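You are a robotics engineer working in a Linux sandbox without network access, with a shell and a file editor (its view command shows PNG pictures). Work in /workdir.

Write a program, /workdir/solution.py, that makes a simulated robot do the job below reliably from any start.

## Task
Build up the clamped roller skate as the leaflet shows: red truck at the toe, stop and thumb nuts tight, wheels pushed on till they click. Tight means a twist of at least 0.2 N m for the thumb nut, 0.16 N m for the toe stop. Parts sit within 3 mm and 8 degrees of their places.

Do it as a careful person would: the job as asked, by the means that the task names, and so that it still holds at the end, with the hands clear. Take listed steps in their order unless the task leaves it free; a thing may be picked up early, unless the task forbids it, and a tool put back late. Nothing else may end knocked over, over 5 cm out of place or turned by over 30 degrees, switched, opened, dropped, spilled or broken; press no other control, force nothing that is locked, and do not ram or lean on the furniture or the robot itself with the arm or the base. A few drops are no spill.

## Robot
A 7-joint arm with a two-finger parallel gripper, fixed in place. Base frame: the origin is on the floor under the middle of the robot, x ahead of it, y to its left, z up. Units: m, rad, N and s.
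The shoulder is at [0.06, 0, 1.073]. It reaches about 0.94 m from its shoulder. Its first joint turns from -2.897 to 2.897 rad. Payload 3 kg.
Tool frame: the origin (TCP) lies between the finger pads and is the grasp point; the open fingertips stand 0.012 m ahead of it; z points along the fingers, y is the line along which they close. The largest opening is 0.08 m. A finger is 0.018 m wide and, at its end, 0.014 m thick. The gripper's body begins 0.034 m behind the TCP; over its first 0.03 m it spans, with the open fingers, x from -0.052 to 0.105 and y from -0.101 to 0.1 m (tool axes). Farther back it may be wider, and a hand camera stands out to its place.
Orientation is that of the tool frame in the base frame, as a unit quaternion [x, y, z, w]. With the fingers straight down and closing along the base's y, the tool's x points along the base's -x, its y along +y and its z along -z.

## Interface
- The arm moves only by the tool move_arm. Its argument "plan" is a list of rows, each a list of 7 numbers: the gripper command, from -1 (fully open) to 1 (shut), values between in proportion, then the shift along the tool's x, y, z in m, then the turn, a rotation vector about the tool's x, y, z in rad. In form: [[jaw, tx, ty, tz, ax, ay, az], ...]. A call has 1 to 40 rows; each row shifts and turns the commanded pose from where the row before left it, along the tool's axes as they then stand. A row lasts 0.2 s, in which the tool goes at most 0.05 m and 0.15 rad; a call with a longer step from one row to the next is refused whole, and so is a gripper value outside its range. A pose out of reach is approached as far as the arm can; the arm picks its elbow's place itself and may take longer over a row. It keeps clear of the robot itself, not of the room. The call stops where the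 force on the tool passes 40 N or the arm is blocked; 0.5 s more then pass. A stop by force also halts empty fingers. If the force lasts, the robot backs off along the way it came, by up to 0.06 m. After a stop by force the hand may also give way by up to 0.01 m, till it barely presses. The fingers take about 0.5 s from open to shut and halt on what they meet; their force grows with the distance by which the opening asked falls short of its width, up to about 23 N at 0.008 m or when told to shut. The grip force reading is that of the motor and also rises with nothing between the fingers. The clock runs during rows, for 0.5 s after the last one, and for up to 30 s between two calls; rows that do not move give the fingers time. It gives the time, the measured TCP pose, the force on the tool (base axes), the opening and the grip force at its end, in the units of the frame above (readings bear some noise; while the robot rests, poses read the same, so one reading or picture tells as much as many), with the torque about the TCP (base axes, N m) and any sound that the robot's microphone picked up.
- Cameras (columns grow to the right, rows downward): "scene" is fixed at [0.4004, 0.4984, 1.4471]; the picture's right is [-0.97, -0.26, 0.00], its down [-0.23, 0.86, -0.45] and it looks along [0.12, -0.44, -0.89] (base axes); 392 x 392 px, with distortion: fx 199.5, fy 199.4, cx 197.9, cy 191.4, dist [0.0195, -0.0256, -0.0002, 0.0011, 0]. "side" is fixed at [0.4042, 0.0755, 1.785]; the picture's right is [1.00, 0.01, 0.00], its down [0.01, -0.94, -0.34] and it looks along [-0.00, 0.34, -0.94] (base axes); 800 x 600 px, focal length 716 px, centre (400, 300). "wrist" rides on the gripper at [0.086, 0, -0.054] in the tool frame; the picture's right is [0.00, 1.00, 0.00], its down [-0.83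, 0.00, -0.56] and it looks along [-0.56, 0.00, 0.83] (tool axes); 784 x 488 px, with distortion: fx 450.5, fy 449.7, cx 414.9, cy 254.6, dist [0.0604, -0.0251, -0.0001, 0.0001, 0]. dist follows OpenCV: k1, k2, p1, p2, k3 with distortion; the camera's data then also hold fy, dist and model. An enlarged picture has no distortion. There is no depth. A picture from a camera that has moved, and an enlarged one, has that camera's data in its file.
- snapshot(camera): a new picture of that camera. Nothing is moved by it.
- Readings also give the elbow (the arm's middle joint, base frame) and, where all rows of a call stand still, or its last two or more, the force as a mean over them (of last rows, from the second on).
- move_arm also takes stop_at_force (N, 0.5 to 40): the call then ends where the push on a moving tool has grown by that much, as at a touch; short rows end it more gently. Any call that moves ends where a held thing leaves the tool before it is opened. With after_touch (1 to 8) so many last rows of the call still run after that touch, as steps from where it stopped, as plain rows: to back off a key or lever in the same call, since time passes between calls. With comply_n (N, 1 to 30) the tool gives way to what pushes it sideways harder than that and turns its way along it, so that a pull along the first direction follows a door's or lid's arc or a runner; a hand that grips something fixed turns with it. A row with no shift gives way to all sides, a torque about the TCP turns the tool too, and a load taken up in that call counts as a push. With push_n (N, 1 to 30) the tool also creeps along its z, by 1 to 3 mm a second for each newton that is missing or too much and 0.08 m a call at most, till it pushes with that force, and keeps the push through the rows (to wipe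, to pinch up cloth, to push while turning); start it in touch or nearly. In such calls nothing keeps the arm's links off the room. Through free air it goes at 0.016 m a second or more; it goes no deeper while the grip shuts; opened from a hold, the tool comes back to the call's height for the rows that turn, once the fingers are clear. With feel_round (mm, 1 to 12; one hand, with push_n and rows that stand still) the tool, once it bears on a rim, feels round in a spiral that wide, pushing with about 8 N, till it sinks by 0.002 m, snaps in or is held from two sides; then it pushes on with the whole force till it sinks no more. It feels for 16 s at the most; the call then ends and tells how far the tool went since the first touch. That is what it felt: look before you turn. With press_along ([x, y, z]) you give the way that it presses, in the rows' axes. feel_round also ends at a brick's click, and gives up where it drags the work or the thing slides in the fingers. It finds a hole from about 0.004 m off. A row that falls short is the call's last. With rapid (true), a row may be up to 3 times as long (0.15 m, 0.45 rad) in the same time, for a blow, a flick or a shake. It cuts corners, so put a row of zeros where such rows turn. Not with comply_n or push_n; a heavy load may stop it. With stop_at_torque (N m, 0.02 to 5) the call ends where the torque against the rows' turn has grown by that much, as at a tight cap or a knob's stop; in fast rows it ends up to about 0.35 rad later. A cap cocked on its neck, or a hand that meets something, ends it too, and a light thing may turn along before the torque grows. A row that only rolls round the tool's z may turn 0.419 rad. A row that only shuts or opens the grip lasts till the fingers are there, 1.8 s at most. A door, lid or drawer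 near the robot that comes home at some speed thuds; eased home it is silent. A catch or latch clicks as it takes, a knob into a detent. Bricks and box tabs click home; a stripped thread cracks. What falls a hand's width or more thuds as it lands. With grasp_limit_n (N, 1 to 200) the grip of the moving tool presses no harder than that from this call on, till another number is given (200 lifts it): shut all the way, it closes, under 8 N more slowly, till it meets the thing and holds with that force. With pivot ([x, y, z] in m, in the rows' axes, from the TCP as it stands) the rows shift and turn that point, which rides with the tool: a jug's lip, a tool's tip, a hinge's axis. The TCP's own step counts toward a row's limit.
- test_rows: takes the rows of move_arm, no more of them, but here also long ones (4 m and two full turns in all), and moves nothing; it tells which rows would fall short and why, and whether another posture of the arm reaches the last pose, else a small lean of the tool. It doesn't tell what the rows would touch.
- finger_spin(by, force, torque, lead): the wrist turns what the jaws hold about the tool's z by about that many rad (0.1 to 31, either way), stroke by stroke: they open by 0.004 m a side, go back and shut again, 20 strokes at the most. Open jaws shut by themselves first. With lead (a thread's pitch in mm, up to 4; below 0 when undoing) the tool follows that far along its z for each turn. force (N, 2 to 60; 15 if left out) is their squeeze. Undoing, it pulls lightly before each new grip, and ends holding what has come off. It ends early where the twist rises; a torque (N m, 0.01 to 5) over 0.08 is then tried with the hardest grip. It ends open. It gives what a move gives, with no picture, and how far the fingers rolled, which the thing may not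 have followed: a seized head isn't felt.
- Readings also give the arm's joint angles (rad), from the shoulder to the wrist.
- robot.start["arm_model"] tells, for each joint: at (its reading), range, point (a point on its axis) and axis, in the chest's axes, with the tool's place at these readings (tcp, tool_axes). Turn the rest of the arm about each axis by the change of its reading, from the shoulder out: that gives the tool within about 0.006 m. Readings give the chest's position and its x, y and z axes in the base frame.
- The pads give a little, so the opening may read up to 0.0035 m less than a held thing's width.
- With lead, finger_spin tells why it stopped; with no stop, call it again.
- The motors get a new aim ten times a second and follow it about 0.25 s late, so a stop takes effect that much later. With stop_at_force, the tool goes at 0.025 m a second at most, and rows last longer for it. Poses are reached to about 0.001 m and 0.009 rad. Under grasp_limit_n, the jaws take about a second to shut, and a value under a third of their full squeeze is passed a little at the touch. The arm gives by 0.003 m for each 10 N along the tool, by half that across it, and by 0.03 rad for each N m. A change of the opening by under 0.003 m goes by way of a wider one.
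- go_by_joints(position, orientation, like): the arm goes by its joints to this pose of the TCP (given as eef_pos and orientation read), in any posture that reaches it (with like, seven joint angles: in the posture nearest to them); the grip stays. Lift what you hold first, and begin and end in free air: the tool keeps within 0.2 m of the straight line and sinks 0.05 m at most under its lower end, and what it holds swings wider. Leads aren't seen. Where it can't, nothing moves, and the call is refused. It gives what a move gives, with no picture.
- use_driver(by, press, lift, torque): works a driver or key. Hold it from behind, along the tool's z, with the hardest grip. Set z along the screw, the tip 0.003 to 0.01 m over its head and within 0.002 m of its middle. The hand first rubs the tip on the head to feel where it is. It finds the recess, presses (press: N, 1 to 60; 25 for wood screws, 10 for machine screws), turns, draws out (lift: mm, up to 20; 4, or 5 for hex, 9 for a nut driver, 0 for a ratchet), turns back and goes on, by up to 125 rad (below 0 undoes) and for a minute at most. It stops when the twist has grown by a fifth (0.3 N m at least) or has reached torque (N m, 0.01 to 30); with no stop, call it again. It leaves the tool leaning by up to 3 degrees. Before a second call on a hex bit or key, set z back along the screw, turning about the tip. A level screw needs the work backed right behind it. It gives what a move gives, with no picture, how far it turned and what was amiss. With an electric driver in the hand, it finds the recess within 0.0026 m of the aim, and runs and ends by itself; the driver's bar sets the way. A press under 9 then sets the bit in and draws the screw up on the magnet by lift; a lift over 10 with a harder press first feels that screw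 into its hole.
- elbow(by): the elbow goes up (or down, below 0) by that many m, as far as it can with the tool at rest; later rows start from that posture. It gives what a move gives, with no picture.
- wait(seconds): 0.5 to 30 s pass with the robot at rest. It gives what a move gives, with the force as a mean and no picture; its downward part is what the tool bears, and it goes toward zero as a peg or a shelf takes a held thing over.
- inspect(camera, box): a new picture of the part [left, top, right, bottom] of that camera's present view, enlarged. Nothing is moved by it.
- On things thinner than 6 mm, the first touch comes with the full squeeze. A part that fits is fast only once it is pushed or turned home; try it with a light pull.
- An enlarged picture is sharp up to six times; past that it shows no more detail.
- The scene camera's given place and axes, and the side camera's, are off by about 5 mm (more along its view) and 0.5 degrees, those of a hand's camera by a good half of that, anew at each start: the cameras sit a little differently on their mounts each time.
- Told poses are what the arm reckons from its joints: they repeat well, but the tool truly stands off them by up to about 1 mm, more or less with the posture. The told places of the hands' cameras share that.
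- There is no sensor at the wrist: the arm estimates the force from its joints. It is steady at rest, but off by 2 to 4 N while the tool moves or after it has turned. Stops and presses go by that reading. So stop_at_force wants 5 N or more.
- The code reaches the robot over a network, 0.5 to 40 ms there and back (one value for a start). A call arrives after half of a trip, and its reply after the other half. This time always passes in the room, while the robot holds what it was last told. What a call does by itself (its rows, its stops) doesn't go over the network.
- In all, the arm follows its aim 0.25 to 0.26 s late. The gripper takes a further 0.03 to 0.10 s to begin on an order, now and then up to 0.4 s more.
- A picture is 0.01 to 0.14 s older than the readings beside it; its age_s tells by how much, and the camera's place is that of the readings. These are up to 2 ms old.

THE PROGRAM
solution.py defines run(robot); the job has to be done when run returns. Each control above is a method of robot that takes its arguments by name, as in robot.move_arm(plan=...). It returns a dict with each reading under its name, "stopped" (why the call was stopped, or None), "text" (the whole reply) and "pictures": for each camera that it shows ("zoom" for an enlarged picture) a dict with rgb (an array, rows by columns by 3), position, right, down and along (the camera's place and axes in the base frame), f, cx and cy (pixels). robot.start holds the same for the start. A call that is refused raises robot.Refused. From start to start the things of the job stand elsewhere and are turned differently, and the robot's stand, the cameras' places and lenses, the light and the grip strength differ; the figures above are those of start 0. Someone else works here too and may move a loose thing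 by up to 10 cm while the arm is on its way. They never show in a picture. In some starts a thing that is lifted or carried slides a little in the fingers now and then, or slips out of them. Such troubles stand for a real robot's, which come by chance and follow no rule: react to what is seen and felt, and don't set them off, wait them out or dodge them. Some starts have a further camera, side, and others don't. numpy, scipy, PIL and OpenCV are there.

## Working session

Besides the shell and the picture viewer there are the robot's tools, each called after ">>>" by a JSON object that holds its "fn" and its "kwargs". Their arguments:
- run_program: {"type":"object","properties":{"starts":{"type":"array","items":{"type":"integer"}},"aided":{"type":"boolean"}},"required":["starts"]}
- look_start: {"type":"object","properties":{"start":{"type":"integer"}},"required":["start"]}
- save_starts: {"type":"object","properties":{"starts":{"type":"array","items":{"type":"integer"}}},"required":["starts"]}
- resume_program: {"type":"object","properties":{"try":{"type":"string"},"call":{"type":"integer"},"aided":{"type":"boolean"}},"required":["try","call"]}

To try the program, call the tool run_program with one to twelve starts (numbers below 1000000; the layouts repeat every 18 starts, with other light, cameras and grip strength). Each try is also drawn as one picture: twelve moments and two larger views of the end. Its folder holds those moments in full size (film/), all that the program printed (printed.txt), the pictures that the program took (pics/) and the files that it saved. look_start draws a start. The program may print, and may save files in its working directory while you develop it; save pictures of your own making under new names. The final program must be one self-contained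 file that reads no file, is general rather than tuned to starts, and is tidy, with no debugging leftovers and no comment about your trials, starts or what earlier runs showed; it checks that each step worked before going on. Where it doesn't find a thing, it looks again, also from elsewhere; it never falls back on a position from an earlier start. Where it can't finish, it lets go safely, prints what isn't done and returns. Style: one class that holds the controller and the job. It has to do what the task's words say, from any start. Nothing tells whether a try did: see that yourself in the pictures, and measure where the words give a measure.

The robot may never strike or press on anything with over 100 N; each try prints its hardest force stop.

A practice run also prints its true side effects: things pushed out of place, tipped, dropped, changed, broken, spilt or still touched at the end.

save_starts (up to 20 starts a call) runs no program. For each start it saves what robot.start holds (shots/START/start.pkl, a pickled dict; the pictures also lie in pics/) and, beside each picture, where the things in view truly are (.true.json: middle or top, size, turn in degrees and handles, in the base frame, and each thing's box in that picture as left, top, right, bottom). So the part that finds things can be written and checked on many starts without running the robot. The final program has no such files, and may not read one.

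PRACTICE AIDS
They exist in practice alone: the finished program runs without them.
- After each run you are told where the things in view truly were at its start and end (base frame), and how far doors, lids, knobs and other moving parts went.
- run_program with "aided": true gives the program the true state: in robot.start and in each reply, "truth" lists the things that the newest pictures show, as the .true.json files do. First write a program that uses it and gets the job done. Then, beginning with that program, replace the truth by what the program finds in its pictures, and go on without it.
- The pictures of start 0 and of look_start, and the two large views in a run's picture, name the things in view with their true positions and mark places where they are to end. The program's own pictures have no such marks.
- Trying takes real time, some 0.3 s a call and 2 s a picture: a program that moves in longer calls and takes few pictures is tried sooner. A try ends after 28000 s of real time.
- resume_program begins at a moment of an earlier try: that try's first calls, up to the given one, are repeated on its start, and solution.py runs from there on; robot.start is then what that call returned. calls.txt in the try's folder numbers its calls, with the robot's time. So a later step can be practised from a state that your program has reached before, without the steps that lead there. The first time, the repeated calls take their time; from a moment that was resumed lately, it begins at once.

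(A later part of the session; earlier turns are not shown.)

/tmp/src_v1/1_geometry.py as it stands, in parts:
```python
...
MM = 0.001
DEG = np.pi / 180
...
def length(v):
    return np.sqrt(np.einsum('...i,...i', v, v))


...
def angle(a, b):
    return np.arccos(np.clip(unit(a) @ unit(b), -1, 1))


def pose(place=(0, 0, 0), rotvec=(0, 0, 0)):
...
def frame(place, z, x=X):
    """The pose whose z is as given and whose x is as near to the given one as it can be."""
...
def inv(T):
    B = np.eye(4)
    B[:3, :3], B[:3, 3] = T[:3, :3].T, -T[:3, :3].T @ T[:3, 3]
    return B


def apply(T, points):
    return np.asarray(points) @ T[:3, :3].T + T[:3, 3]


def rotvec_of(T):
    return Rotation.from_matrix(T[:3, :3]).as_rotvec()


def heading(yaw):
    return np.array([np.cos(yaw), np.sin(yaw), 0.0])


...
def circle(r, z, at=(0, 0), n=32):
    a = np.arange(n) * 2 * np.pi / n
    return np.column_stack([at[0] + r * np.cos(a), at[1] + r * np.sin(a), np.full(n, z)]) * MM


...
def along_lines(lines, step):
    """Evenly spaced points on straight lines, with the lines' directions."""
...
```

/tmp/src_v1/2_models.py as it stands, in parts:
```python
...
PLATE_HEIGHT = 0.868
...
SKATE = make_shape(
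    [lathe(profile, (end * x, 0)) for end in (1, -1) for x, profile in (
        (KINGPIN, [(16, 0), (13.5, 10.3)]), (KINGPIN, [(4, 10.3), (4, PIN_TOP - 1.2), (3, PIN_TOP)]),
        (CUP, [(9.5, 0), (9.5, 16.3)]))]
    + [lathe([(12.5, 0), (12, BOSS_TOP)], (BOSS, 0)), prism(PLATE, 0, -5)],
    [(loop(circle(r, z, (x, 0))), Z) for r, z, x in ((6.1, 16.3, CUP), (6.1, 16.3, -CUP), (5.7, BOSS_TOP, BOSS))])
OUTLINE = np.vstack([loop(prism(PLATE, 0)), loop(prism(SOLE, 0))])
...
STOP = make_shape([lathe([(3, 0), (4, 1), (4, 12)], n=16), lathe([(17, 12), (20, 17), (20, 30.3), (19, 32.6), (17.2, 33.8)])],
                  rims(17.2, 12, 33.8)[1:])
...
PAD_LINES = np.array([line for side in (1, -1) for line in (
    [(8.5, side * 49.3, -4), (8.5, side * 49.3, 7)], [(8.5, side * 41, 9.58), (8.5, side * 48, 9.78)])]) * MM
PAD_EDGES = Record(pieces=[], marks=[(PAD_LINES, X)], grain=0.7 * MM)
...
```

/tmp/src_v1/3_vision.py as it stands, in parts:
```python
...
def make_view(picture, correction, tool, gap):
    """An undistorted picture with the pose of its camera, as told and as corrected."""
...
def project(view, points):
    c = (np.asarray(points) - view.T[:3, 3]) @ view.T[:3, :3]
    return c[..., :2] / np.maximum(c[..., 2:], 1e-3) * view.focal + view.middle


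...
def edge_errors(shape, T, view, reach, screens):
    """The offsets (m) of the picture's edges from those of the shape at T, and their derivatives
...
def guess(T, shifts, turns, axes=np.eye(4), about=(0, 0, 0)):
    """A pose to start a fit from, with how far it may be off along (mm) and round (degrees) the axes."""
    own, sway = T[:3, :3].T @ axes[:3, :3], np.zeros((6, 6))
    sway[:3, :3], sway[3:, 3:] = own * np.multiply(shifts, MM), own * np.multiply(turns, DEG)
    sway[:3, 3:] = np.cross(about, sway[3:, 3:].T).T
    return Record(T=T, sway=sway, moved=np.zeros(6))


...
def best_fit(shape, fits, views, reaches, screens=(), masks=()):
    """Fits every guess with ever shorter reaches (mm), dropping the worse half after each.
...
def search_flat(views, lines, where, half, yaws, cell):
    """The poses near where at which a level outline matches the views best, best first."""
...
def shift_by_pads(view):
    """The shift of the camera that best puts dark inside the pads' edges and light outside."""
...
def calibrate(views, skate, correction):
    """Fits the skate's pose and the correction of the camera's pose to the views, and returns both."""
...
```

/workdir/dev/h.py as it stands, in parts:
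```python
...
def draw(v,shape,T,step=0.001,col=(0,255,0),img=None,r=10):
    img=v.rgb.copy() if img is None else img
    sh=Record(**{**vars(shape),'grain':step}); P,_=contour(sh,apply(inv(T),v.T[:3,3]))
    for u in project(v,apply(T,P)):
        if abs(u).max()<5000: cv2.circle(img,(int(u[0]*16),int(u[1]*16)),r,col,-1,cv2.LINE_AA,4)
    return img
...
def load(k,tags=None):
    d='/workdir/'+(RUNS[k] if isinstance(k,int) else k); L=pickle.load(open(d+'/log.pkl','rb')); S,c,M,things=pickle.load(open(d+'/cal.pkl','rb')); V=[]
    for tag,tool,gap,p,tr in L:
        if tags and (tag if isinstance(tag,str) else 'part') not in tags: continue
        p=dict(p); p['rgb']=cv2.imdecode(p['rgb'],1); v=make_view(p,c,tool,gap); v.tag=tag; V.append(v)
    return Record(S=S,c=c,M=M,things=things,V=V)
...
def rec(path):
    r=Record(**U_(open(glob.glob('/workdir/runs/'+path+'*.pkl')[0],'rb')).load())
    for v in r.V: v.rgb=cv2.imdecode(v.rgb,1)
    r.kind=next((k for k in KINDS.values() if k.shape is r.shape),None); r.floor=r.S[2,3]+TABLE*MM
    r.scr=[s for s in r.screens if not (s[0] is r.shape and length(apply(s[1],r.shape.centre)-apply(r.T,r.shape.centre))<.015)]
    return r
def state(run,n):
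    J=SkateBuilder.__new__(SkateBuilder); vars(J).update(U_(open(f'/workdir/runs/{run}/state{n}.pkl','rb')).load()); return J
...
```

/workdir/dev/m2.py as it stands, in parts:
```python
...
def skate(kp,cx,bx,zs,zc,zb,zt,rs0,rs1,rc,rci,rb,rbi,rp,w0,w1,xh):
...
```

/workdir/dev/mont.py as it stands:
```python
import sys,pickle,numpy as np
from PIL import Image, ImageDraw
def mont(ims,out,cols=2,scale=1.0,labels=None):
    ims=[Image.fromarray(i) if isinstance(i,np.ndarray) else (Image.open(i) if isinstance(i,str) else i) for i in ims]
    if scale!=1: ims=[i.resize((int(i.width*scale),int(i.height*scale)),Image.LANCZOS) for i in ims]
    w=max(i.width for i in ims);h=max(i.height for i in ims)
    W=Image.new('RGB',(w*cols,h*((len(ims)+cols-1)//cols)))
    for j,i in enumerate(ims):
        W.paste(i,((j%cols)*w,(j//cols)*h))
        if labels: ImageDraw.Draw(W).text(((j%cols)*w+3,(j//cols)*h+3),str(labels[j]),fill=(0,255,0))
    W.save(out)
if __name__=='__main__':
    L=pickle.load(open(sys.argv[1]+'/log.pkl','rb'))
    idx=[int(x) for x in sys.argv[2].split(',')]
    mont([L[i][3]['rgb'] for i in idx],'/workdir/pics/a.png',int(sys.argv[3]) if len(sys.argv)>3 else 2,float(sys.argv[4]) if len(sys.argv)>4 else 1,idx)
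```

View /workdir/dev/tmp.png

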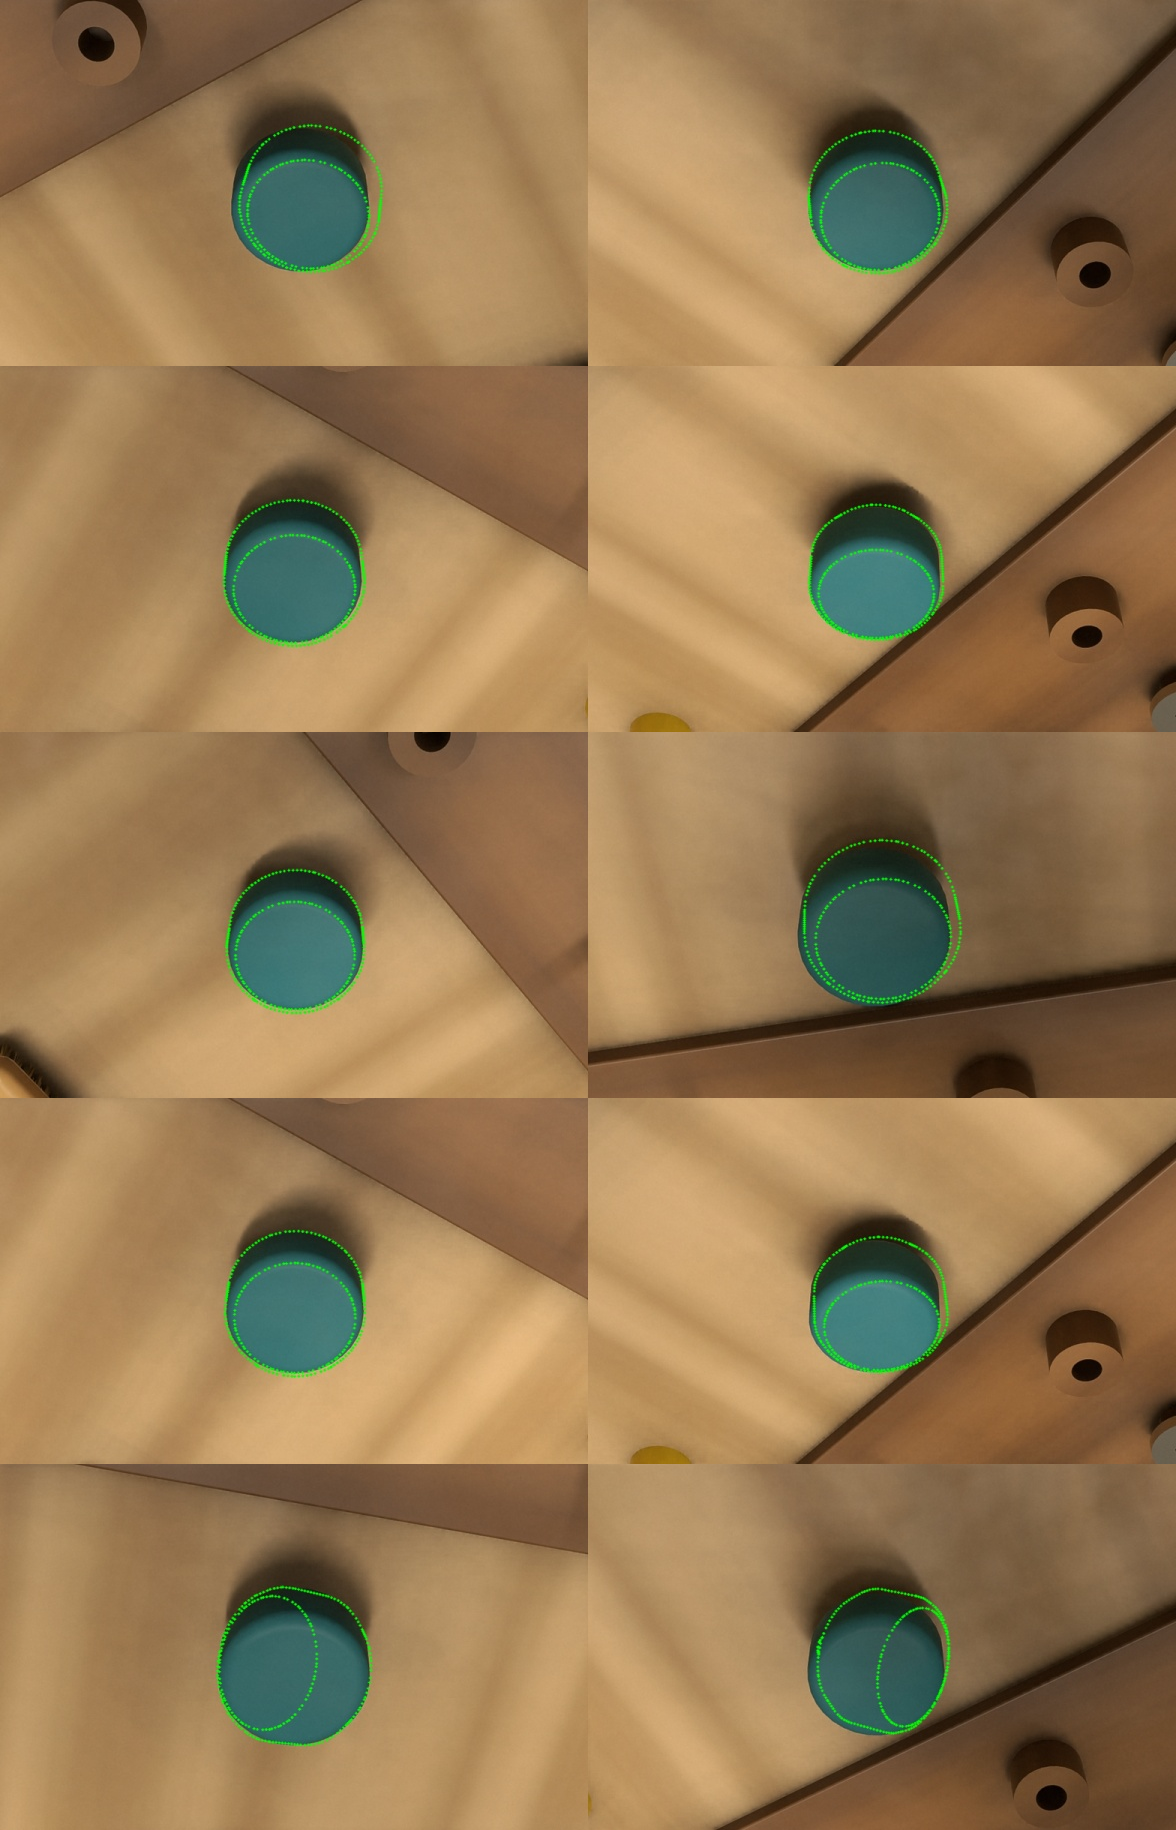

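View /workdir/runs/033_start9014/film.png

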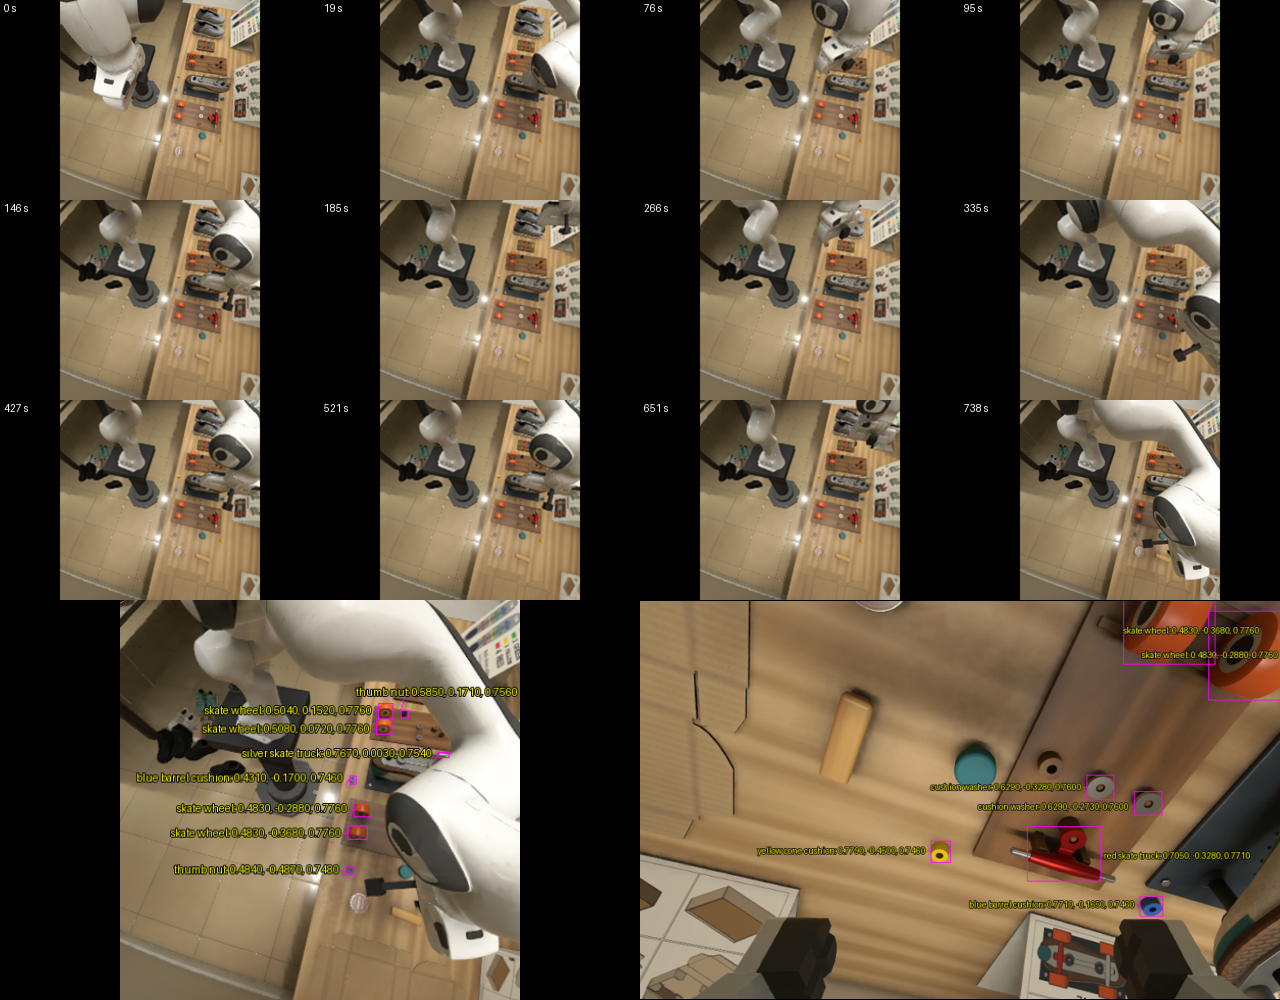

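```bash
cd /workdir; ls shots | tr '\n' ' '; echo; ls runs | grep -E '(1814|5414|7214|9014)'; for d in runs/*start7214 runs/*start5414; do head -8 $d/log.txt 2>/dev/null| cut -c1-200; done; python3 - <<'E'
import json,glob
for f in sorted(glob.glob('shots/14/pics/*.true.json')):
    d=json.load(open(f)); d=d if isinstance(d,list) else d.get('things',d)
    for t in d:
        if 'stop' in str(t.get('name','')): print(f,t)
E
```

```text
0 1 10 100011 11 12 13 14 15 16 17 18 19 2 20 21 29 3 36 4 47 5 500003 6 7 777777 8 9 
012_start1814
024_start5414
030_start7214
033_start9014
  survey 17+0 in 15 calls; low: 
== 0 toe stop call 31 t=41 cpu=34
  001 locate STOP s0.47 c0.92 d[0.2 0.9 2.3] r1
  pick toe stop at [  39. -324. -112.] t1 c0.0 lean 1/0 [300, 0, 0, 0, 7, 0]
  002 pregrasp STOP s0.52 c0.00 d[ 0.3  0.4 -0.4] r[0. 0. 0.]
  gap 38.1 of 40.0
  003 inhand STOP s0.48 c0.00 d[ 0.2 -0.  -1.3] r[-0.1 -0.5  0.2]
  004 host SKATE s0.54 c0.00 d[0.4 0.7 0. ] r[0.1 0.  0. ]
```

>>> {"fn": "save_starts", "kwargs": {"starts": [9014]}}

```text
shots/9014: start.pkl, pics/000_scene.true.json, pics/000_wrist.true.json, pics/000_side.true.json
```

```bash
cd /workdir; python3 - <<'E'
import json,glob
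for f in sorted(glob.glob('shots/9014/pics/*.true.json')+glob.glob('shots/14/pics/*.true.json')+glob.glob('shots/0/pics/*.true.json')):
    d=json.load(open(f)); d=d if isinstance(d,list) else d.get('things',d)
    print(f,len(d))
    for t in d:
        if 'stop' in json.dumps(t): print('   ',t)
E
grep -h "locate STOP\|pregrasp STOP\|inhand STOP\|check STOP" runs/03[0-2]*/log.txt | awk '{print $2,$4}' | sort | uniq -c | awk '{printf "%s:%s×%s ",$2,$3,$1}'; ls runs/030_start7214 | head; python3 -c "
import cv2,numpy as np,glob
fs=glob.glob('runs/024_start5414/001*.jpg')+glob.glob('runs/024_start5414/002*.jpg')+glob.glob('runs/024_start5414/003*.jpg')+glob.glob('runs/032_start9003/001*.jpg')
ims=[cv2.imread(f) for f in fs];print(fs)
w=max(i.shape[1] for i in ims)
cv2.imwrite('dev/tmp.png',np.vstack([cv2.copyMakeBorder(i,0,0,0,w-i.shape[1],0) for i in ims]))
"
```

```text
shots/0/pics/000_scene.true.json 16
shots/0/pics/000_side.true.json 16
shots/0/pics/000_wrist.true.json 16
shots/14/pics/000_scene.true.json 16
shots/14/pics/000_side.true.json 16
shots/14/pics/000_wrist.true.json 16
shots/9014/pics/000_scene.true.json 16
shots/9014/pics/000_side.true.json 16
shots/9014/pics/000_wrist.true.json 16
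check:s0.11×1 check:s0.31×1 check:s0.40×1 check:s0.43×1 check:s0.47×2 check:s0.48×2 check:s0.51×2 check:s0.53×2 check:s0.56×1 inhand:s0.40×1 inhand:s0.43×1 inhand:s0.44×2 inhand:s0.46×1 inhand:s0.48×1 inhand:s0.50×1 inhand:s0.51×1 inhand:s0.53×2 inhand:s0.59×1 inhand:s0.60×1 locate:s0.40×1 locate:s0.47×1 locate:s0.52×1 locate:s0.55×2 locate:s0.57×2 locate:s0.58×1 locate:s0.60×2 locate:s0.70×1 locate:s0.72×1 locate:s0.76×1 pregrasp:s0.54×1 pregrasp:s0.55×3 pregrasp:s0.57×3 pregrasp:s0.62×1 pregrasp:s0.64×1 pregrasp:s0.69×1 pregrasp:s0.76×1 pregrasp:s0.77×1 pregrasp:s0.78×1 calls.txt
film
film.png
pics
printed.txt
solution.py
['runs/024_start5414/001_locate.jpg', 'runs/024_start5414/002_pregrasp.jpg', 'runs/024_start5414/003_inhand.jpg']
```

View /workdir/dev/tmp.png

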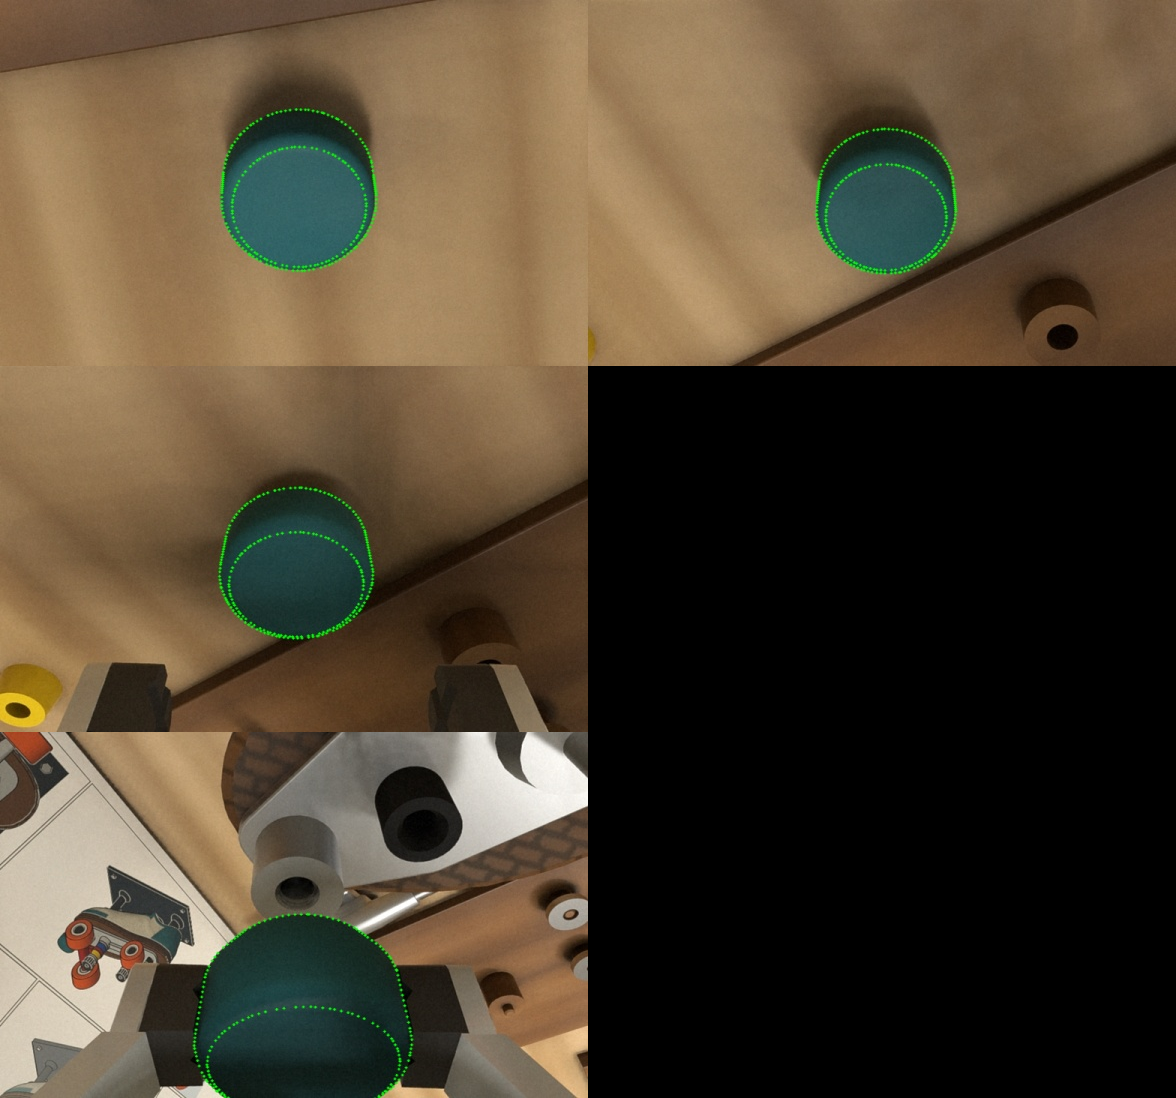

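```bash
cd /workdir; cat > dev/s1.py <<'E'
from h import *
ims=[]
for p in ('033_start9014/005','033_start9014/006','024_start5414/001','024_start5414/002'):
    try:
        r=rec(p); v=r.V[-1]; c=project(v,apply(r.T,STOP.centre)).astype(int); print(p,v.rgb.shape,v.focal,c,length(v.T[:3,3]-r.T[:3,3]), (apply(inv(r.S),r.T[:3,3])*1000), angle(v.T[:3,2],-Z)/DEG)
        im=v.rgb[max(0,c[1]-160):c[1]+160,c[0]-160:c[0]+160]; im=(255*(im/255.)**.7).astype(np.uint8); ims.append(cv2.resize(im,(560,560),interpolation=cv2.INTER_CUBIC))
    except Exception as e: print(p,e)
while len(ims)<4: ims.append(0*ims[0])
cv2.imwrite('dev/tmp.png',np.vstack([np.hstack(ims[:2]),np.hstack(ims[2:])])[...,::-1])
E
python3 dev/s1.py; ls runs/024_start5414 | head
```

```text
033_start9014/005 (488, 784, 3) [1657.9 1657.9] [384 257] 0.39736760199093746 [  39.066 -324.342 -127.858] 45.655876761514556
033_start9014/006 (488, 784, 3) [666.7 666.7] [391 245] 0.15599853010967865 [  39.814 -323.184 -127.811] 33.520237411305054
024_start5414/001 (488, 784, 3) [1610.6 1610.6] [397 254] 0.3758090991785073 [  38.331 -324.295 -128.565] 34.38273118424945
024_start5414/002 (488, 784, 3) [700. 700.] [394 244] 0.1624517991902454 [  38.698 -323.766 -128.945] 32.96183727362167
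001_locate.jpg
001_locate.pkl
002_pregrasp.jpg
002_pregrasp.pkl
003_inhand.jpg
003_inhand.pkl
004_host.jpg
004_host.pkl
005_check.jpg
005_check.pkl
```

View /workdir/dev/tmp.png

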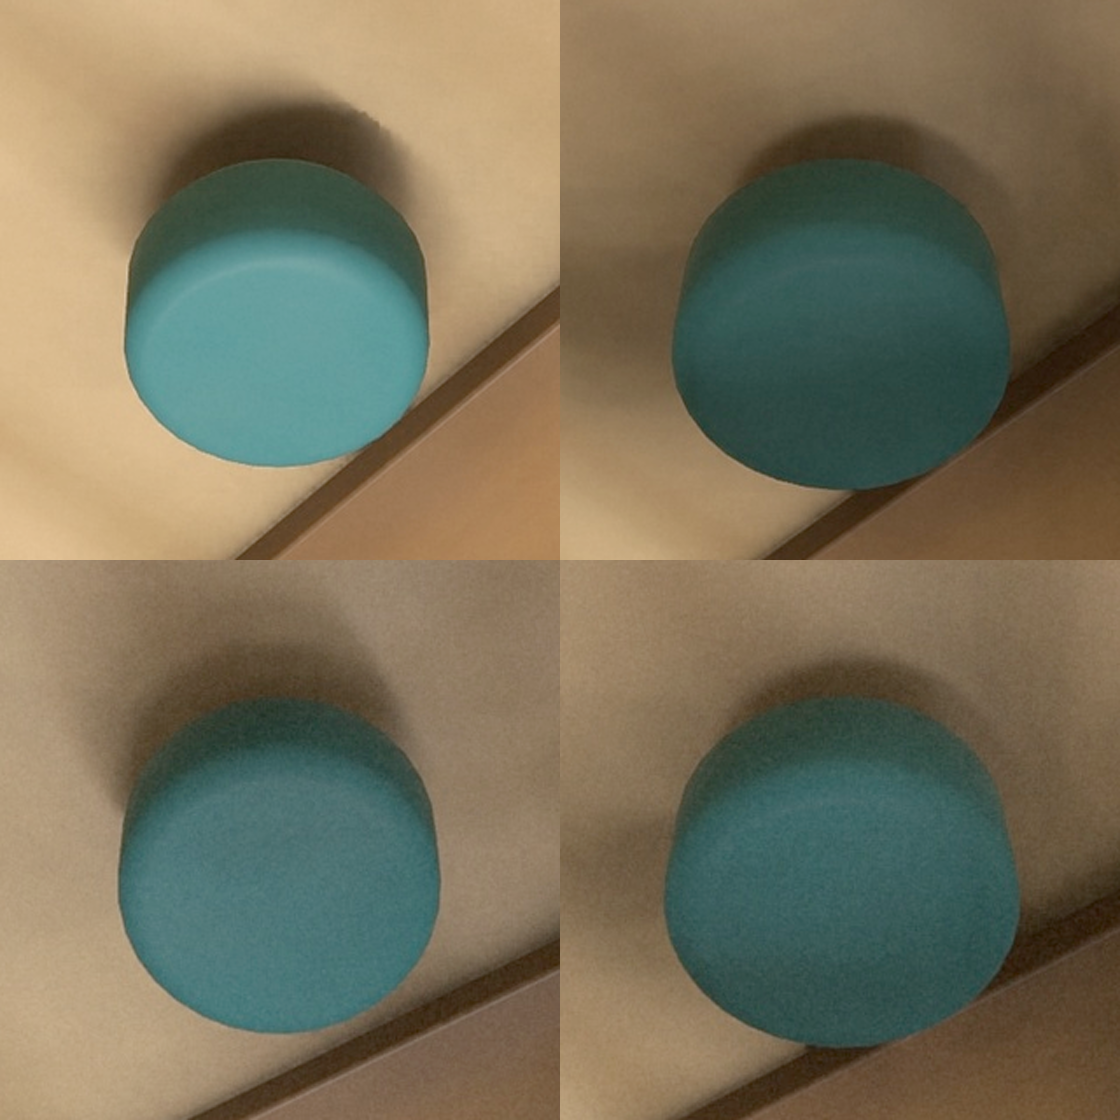

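```bash
cd /workdir; head -22 runs/033_start9014/calls.txt | cut -c1-150; ls runs/033_start9014/pics | head -30; cat > dev/s2.py <<'E'
from h import *
import re
for d in sorted(glob.glob('/workdir/runs/03[1-3]*')+glob.glob('/workdir/runs/02[3-9]*')):
    fs=sorted(glob.glob(d+'/state*.pkl'),key=lambda f:int(re.findall(r'state(\d+)',f)[0]))
    if not fs: continue
    try: J=state(d.split('/')[-1],int(re.findall(r'state(\d+)',fs[0])[0]))
    except Exception as e: continue
    print(d.split('/')[-1],(J.correction[:3,3]*1000).round(1),(rotvec_of(J.correction)/DEG).round(2),(J.skate[:3,3]*1000).round(1))
E
python3 dev/s2.py
```

```text
1 3.3 s go_by_joints
2 3.3 s snapshot
3 6.8 s go_by_joints
4 6.8 s snapshot
5 10.1 s go_by_joints
6 10.2 s inspect
7 10.2 s inspect
8 10.2 s inspect
9 13.1 s go_by_joints
10 13.2 s inspect
11 14.4 s go_by_joints
12 14.5 s inspect
13 19.3 s go_by_joints
14 19.4 s inspect
15 21.0 s go_by_joints
16 21.0 s inspect
17 23.9 s move_arm
18 27.0 s go_by_joints
19 27.1 s snapshot
20 29.1 s go_by_joints
21 29.1 s snapshot
22 31.8 s go_by_joints
000_scene.json
000_scene.png
000_side.json
000_side.png
000_wrist.json
000_wrist.png
002_wrist.json
002_wrist.png
005_wrist.json
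005_wrist.png
007_zoom.json
007_zoom.png
008_zoom.json
008_zoom.png
009_zoom.json
009_zoom.png
012_zoom.json
012_zoom.png
014_zoom.json
014_zoom.png
017_zoom.json
017_zoom.png
019_zoom.json
019_zoom.png
023_wrist.json
023_wrist.png
025_wrist.json
025_wrist.png
027_wrist.json
027_wrist.png
023_start5405 [-3.4 -0.4  1. ] [0.33 0.27 0.15] [488.4 378.9 869.2]
023_start5406 [-0.2  0.9 -1.8] [ 0.27 -0.03  0.09] [ 612.7 -128.9  868.6]
023_start5407 [-1.6 -1.1 -3.5] [ 0.46 -0.27  0.13] [613.5 -27.5 869.4]
023_start5408 [-1.2  0.2 -2.5] [ 0.3  -0.17 -0.12] [312.2 484.3 869.5]
023_start5409 [-0.2 -1.9  3.4] [ 0.01  0.11 -0.15] [594.7 272.8 868.9]
023_start5411 [-1.8  1.3  1. ] [ 0.   -0.03  0.13] [612.9 -76.4 869.2]
024_start5410 [ 1.   3.4 -4.8] [ 0.08 -0.14  0.14] [594.4 271.8 870.2]
024_start5412 [-2.8  0.1 -0.4] [ 0.07  0.07 -0.14] [278.9 462.6 869.6]
024_start5414 [-2.2  3.1 -3.1] [-0.09 -0.3  -0.18] [ 612.9 -128.7  869.3]
024_start5415 [-1.8 -1.6 -1.1] [-0.06 -0.28  0.07] [665.3  58.9 869.1]
024_start5417 [ 0.9  0.  -0.7] [ 0.29 -0.1   0.15] [378.6 462.9 869.6]
025_start5416 [-3.4  1.8 -4.9] [ 0.18 -0.11 -0.06] [663.9 273.5 868.6]
025_start7216 [ 2.6  1.1 -2.5] [ 0.    0.26 -0.04] [664.9 272.2 869.6]
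027_start7216 [ 2.6  1.1 -2.5] [ 0.    0.26 -0.04] [664.9 272.2 869.6]
028_start7200 [ 2.4  0.4 -3.5] [-0.14 -0.12  0.02] [488.1 378.5 870.3]
028_start7201 [-1.1  2.9  1.2] [ 0.14 -0.05 -0.08] [613.2  22.2 869.2]
028_start7202 [ 3.4 -1.9  5.4] [ 0.43 -0.22 -0.24] [311.6 555.  868.4]
028_start7203 [ 0.  -0.2 -0.8] [ 0.41 -0.51  0.08] [663.2 222.2 869.7]
028_start7204 [2.  2.7 7.7] [ 0.25 -0.13 -0.13] [378.  562.7 868.7]
028_start7212 [-4.3 -0.8  1.8] [ 0.14  0.29 -0.17] [277.4 463.5 869.2]
028_start7213 [-4.2  3.7  1.4] [ 0.24 -0.38  0.27] [381.1 414.4 869.8]
028_start9016 [ 1.5 -0.3  3.3] [-0.09 -0.03  0.06] [665.5 272.  869. ]
029_start7202 [ 3.4 -1.9  5.4] [ 0.43 -0.22 -0.24] [311.6 555.  868.4]
031_start9000 [ 2.  -1.   1.9] [ 0.26  0.28 -0.26] [488.8 377.9 868.9]
031_start9003 [-1.2 -3.1  2.8] [ 0.05 -0.06 -0.14] [663.8 222.4 869.6]
031_start9007 [-2.8 -0.7  2.3] [ 0.   -0.08 -0.17] [613.5 -28.2 869.3]
031_start9012 [-0.8  1.2 -1.9] [-0.14 -0.08  0.25] [279.  462.9 869.1]
032_start9001 [4.8 0.1 2.7] [-0.13  0.06  0.06] [613.2  22.4 868.3]
032_start9002 [ 0.3 -0.8 -0.9] [ 0.3  -0.01  0.04] [311.9 555.1 869.4]
032_start9004 [-2.  -1.5  4.4] [0.55 0.04 0.21] [378.  562.6 869.1]
032_start9005 [ 0.7 -0.1 -3.9] [ 0.18 -0.29  0.11] [489.6 378.4 869.2]
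032_start9006 [ 0.8  2.  -2.1] [-0.13 -0.81 -0.14] [ 614.2 -126.5  869.1]
032_start9008 [-1.6 -0.3  2.6] [ 0.33  0.1  -0.09] [311.6 484.5 869.1]
032_start9009 [-2.3 -2.8 -0.7] [-0.08  0.   -0.06] [595.3 272.3 868.8]
032_start9017 [ 1.5  1.9 -3.4] [ 0.15 -0.11 -0.16] [378.1 462.7 869.5]
033_start10800 [ 1.  -2.9  2.9] [ 0.1  -0.14  0.29] [488.7 379.4 870.2]
033_start10801 [ 5.6 -2.9  6.9] [ 0.42  0.03 -0.  ] [614.4  22.1 869.6]
033_start10802 [ 1.1  3.2 -3.9] [ 0.2  -0.14  0.03] [311.1 555.3 869.3]
033_start9010 [-1.7 -0.9  0.1] [-0.11  0.14  0.12] [594.8 272.  869.6]
033_start9011 [-0.3  1.1  0.7] [ 0.04  0.21 -0.02] [613.2 -76.9 869. ]
033_start9013 [ 1.3 -0.   1.8] [ 0.24 -0.27 -0.01] [382.7 413.1 869.5]
033_start9014 [0.3 2.8 3.1] [ 0.68 -0.16  0.04] [ 612.7 -129.3  869.9]
033_start9015 [-0.9 -0.2 -2.1] [ 0.02  0.21 -0.13] [666.   60.5 869.5]
```

```bash
cd /workdir; cat runs/033_start9014/pics/008_zoom.json; echo; cat runs/033_start9014/pics/005_wrist.json; echo; cat > dev/s3.py <<'E'
from h import *
import json,re
def pics(run,J):
    out=[]
    for f in sorted(glob.glob(f'/workdir/runs/{run}/pics/*.json'),key=lambda f:int(f.split('/')[-1].split('_')[0]))[:24]:
        n=f.split('/')[-1]
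        if n.startswith('000') : continue
        p=json.load(open(f)); p['rgb']=cv2.imread(f[:-4]+'png')[...,::-1]
        told=frame(p['position'],p['along'],p['right']); v=make_view(p,J.correction,told@inv(J.mount),.08); v.name=n[:-5]; out.append(v)
    return out
def first(run):
    fs=sorted(int(re.findall(r'state(\d+)',f)[0]) for f in glob.glob(f'/workdir/runs/{run}/state*.pkl')); return state(run,fs[0])
if __name__=='__main__':
    run=sys.argv[1]; J=first(run); V=[v for v in pics(run,J) if 'zoom' in v.name][:7]
    ims=[]
    for v in V:
        im=draw(v,SKATE,J.skate,.002); 
        for u in project(v,apply(v.tool,along_lines(PAD_LINES,.7*MM)[0])):
            if abs(u).max()<5000: cv2.circle(im,(int(u[0]*16),int(u[1]*16)),20,(255,0,0),-1,cv2.LINE_AA,4)
        ims.append(im)
    ims=ims[:6]
    cv2.imwrite('/workdir/dev/tmp.png',np.vstack([np.hstack(ims[k:k+2]) for k in (0,2,4)])[...,::-1])
E
python3 dev/s3.py 033_start9014
```

```text
{"position": [0.4789, -0.132, 1.1541], "right": [0.0032, 1.0, -0.0012], "down": [0.8277, -0.002, 0.5612], "along": [0.5612, -0.0029, -0.8277], "f": 2891.3, "cx": -1111.0, "cy": -782.7, "age_s": 0.091}
{"position": [0.3065, -0.1299, 1.2035], "right": [0.3889, 0.9213, 0.0009], "down": [0.7604, -0.3215, 0.5643], "along": [0.5202, -0.2188, -0.8256], "f": 450.5, "cx": 414.9, "cy": 254.6, "fy": 449.7, "dist": [0.0604, -0.0251, -0.0001, 0.0001, 0], "model": "radial", "age_s": 0.099}
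```

View /workdir/dev/tmp.png

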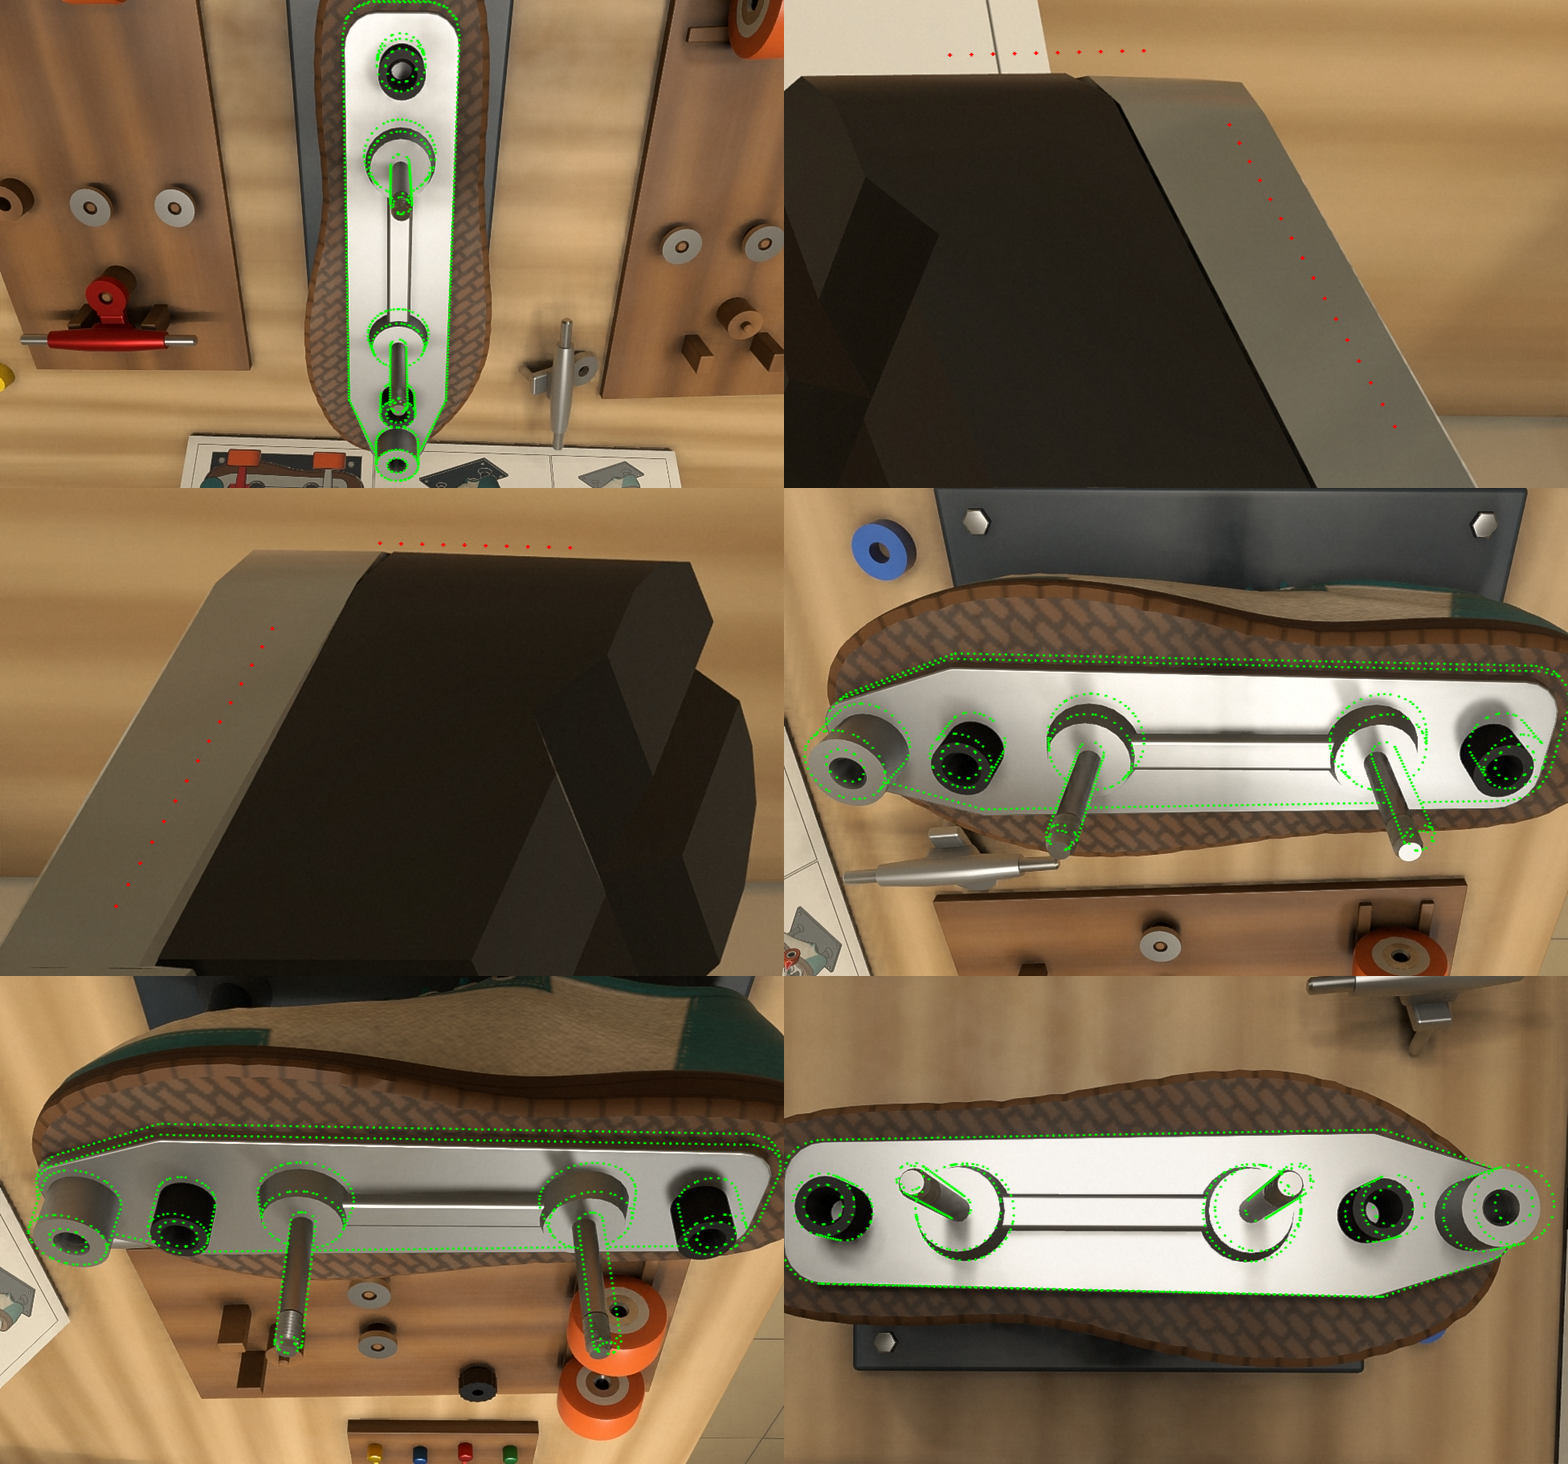

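```bash
cd /workdir; cat > dev/s4.py <<'E'
from s3 import *
def replay(run):
    fs=sorted(glob.glob(f'/workdir/runs/{run}/pics/*.json'),key=lambda f:int(f.split('/')[-1].split('_')[0]))
    p0=json.load(open(f'/workdir/runs/{run}/pics/000_wrist.json'))
    return fs
if __name__=='__main__':
  for run in ['033_start9014','033_start10801','028_start7204','025_start5416','032_start9006','033_start9015']:
    J=first(run); P=pics(run,J); V=[v for v in P if 'zoom' in v.name][:7]; W=[v for v in P if 'wrist' in v.name and int(v.name[:3])<int(V[0].name[:3])]
    views=[V[0]]+V[3:]
    print(run,(J.correction[:3,3]*1000).round(1),[ (shift_by_pads(w)*1000).round(1) for w in W],'score',best_fit(SKATE,[guess(J.skate,0,0)],views,[1.5]).score, 'pads',[edge_errors(PAD_EDGES,v.tool,v,.35*MM,[]).support.mean().round(2) for v in V[1:3]])
E
python3 dev/s4.py
```

```text
033_start9014 [0.3 2.8 3.1] [array([ 0.6, -0. , -1. ]), array([ 0.6, -0. , -1. ])] score 0.31832409934034606 pads [np.float64(0.01), np.float64(0.0)]
033_start10801 [ 5.6 -2.9  6.9] [array([ 5.4, -3.6,  6. ])] score 0.6147910660680156 pads [np.float64(0.2), np.float64(0.0)]
028_start7204 [2.  2.7 7.7] [array([1.8, 2.4, 8. ]), array([1.8, 2.4, 8. ]), array([1.8, 2.4, 8. ])] score 0.6954094843175826 pads [np.float64(0.38), np.float64(0.02)]
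025_start5416 [-3.4  1.8 -4.9] [array([-3.6,  0.6, -5. ])] score 0.6007563596084773 pads [np.float64(0.0), np.float64(0.55)]
032_start9006 [ 0.8  2.  -2.1] [array([-2.4,  2.4, -3. ]), array([-2.4,  2.4, -2. ])] score 0.48963409081216697 pads [np.float64(0.01), np.float64(0.03)]
033_start9015 [-0.9 -0.2 -2.1] [array([-0., -0., -1.])] score 0.6815098051164846 pads [np.float64(0.54), np.float64(0.03)]
```

```bash
cd /workdir; cat > dev/s5.py <<'E'
from s3 import *
def data(run):
    p0=json.load(open(f'/workdir/runs/{run}/pics/000_wrist.json'))
    J=Record(correction=np.eye(4),mount=MOUNT(run))
    P=pics(run,J); Zs=[v for v in P if 'zoom' in v.name]; n0=int(Zs[0].name[:3])
    w=[v for v in P if 'wrist' in v.name and int(v.name[:3])<n0][-1]
    n1=min([int(v.name[:3]) for v in P if 'wrist' in v.name and int(v.name[:3])>n0]+[999]); V=[v for v in Zs if int(v.name[:3])<n1]
    return w,[V[0]]+V[3:],V[1:3]
def MOUNT(run):
    return frame([.086,0,-.054],[-.5592,0,.829],[0,1,0]) if not glob.glob(f'/workdir/runs/{run}/state*') else first(run).mount
def rough_of(view):
    c=pose(shift_by_pads(view)); view.T=view.told@c
    x,y,_=view.tool[:3,3]; yaw=math.atan2(y,x); reach=math.hypot(x,y)
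    where = pose(heading(yaw) * (reach + 0.2) + Z * PLATE_HEIGHT)
    poses = search_flat([view], OUTLINE, where, 0.33, np.arange(0, 360, 3) * DEG, 3 * MM)
    fits = [guess(T @ pose(Z * z * MM), 5, (0, 0, 3)) for T in poses[:2] for z in (-4, 1, 6)]
    return c,best_fit(SKATE, fits, [view], [6, 4, 3, 2])
def show(T): return (T[:3,3]*1000).round(1).tolist(), (rotvec_of(T)/DEG).round(2).tolist()
if __name__=='__main__':
  for run in sys.argv[1:]:
    w,views,pads=data(run); c,fit=rough_of(w); print(run,len(views),'c',show(c),'rough',show(fit.T),fit.score)
    for v in views+pads: v.T=v.told@c
    T = search_flat(views, OUTLINE, fit.T, 0.03, np.arange(-8, 9) * DEG, 1.5 * MM)[0]; print(' flat',show(T))
    f = best_fit(SKATE, [guess(T @ pose(Z * z * MM), 5, (0, 0, 3)) for z in (-6, -2, 2)], views, [4, 3, 2]); print(' fit',show(f.T),f.score)
    S,c2=calibrate(views+pads,f.T,c); print(' cal',show(S),show(c2),best_fit(SKATE,[guess(S,0,0)],views,[1.5]).score)
    for v in views: print('   ',v.name,round(best_fit(SKATE,[guess(S,0,0)],[v],[1.5]).score,2),end='')
    print()
E
python3 dev/s5.py 033_start9014 032_start9006 033_start9015; python3 -c "
import sys; sys.path.insert(0,'dev')
from s3 import *
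print(first('033_start9014').mount.round(4),first('033_start9015').mount.round(4))"
```

```text
033_start9014 5 c ([0.6, -0.0, -1.0], [0.0, 0.0, 0.0]) rough ([614.3, -130.1, 871.2], [0.0, 0.0, -0.34]) 0.6922953490240538
 flat ([615.0, -127.8, 871.2], [0.0, 0.0, -0.34])
 fit ([613.6, -128.1, 871.1], [0.0, 0.0, -0.43]) 0.3780005169640782
 cal ([613.0, -127.8, 868.5], [0.0, 0.0, -0.22]) ([1.4, 0.4, 0.1], [0.47, -0.07, -0.19]) 0.6349920883984856
    007_zoom 0.57    012_zoom 0.65    014_zoom 0.51    017_zoom 0.75    019_zoom 0.68
032_start9006 5 c ([-2.4, 2.4, -2.0], [0.0, 0.0, 0.0]) rough ([612.6, -124.7, 871.8], [0.0, 0.0, 0.09]) 0.6709706777170622
 flat ([614.9, -126.9, 871.8], [0.0, 0.0, 0.09])
 fit ([614.1, -126.4, 869.1], [0.0, 0.0, -0.09]) 0.37384064960681285
 cal ([613.3, -126.8, 869.3], [0.0, 0.0, 0.11]) ([-1.3, 3.1, -2.5], [0.09, -0.46, -0.33]) 0.6555185226049831
    007_zoom 0.68    012_zoom 0.61    014_zoom 0.6    017_zoom 0.74    019_zoom 0.63
033_start9015 5 c ([-0.0, -0.0, -1.0], [0.0, 0.0, 0.0]) rough ([665.2, 59.9, 871.0], [0.0, 0.0, 44.7]) 0.6999771672013991
 flat ([667.3, 61.0, 871.0], [0.0, 0.0, 44.7])
 fit ([666.3, 60.5, 870.1], [0.0, 0.0, 44.84]) 0.6099748869979456
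 cal ([666.0, 60.5, 869.5], [0.0, 0.0, 45.05]) ([-0.9, -0.3, -2.1], [0.02, 0.22, -0.12]) 0.6816613603518584
    004_zoom 0.75    009_zoom 0.67    011_zoom 0.62    014_zoom 0.72    016_zoom 0.65
[[-0.    -0.827 -0.563  0.086]
 [ 1.     0.    -0.     0.001]
 [ 0.    -0.563  0.827 -0.054]
 [ 0.     0.     0.     1.   ]] [[ 0.001 -0.826 -0.563  0.087]
 [ 1.     0.001 -0.    -0.001]
 [ 0.001 -0.563  0.826 -0.054]
 [ 0.     0.     0.     1.   ]]
```

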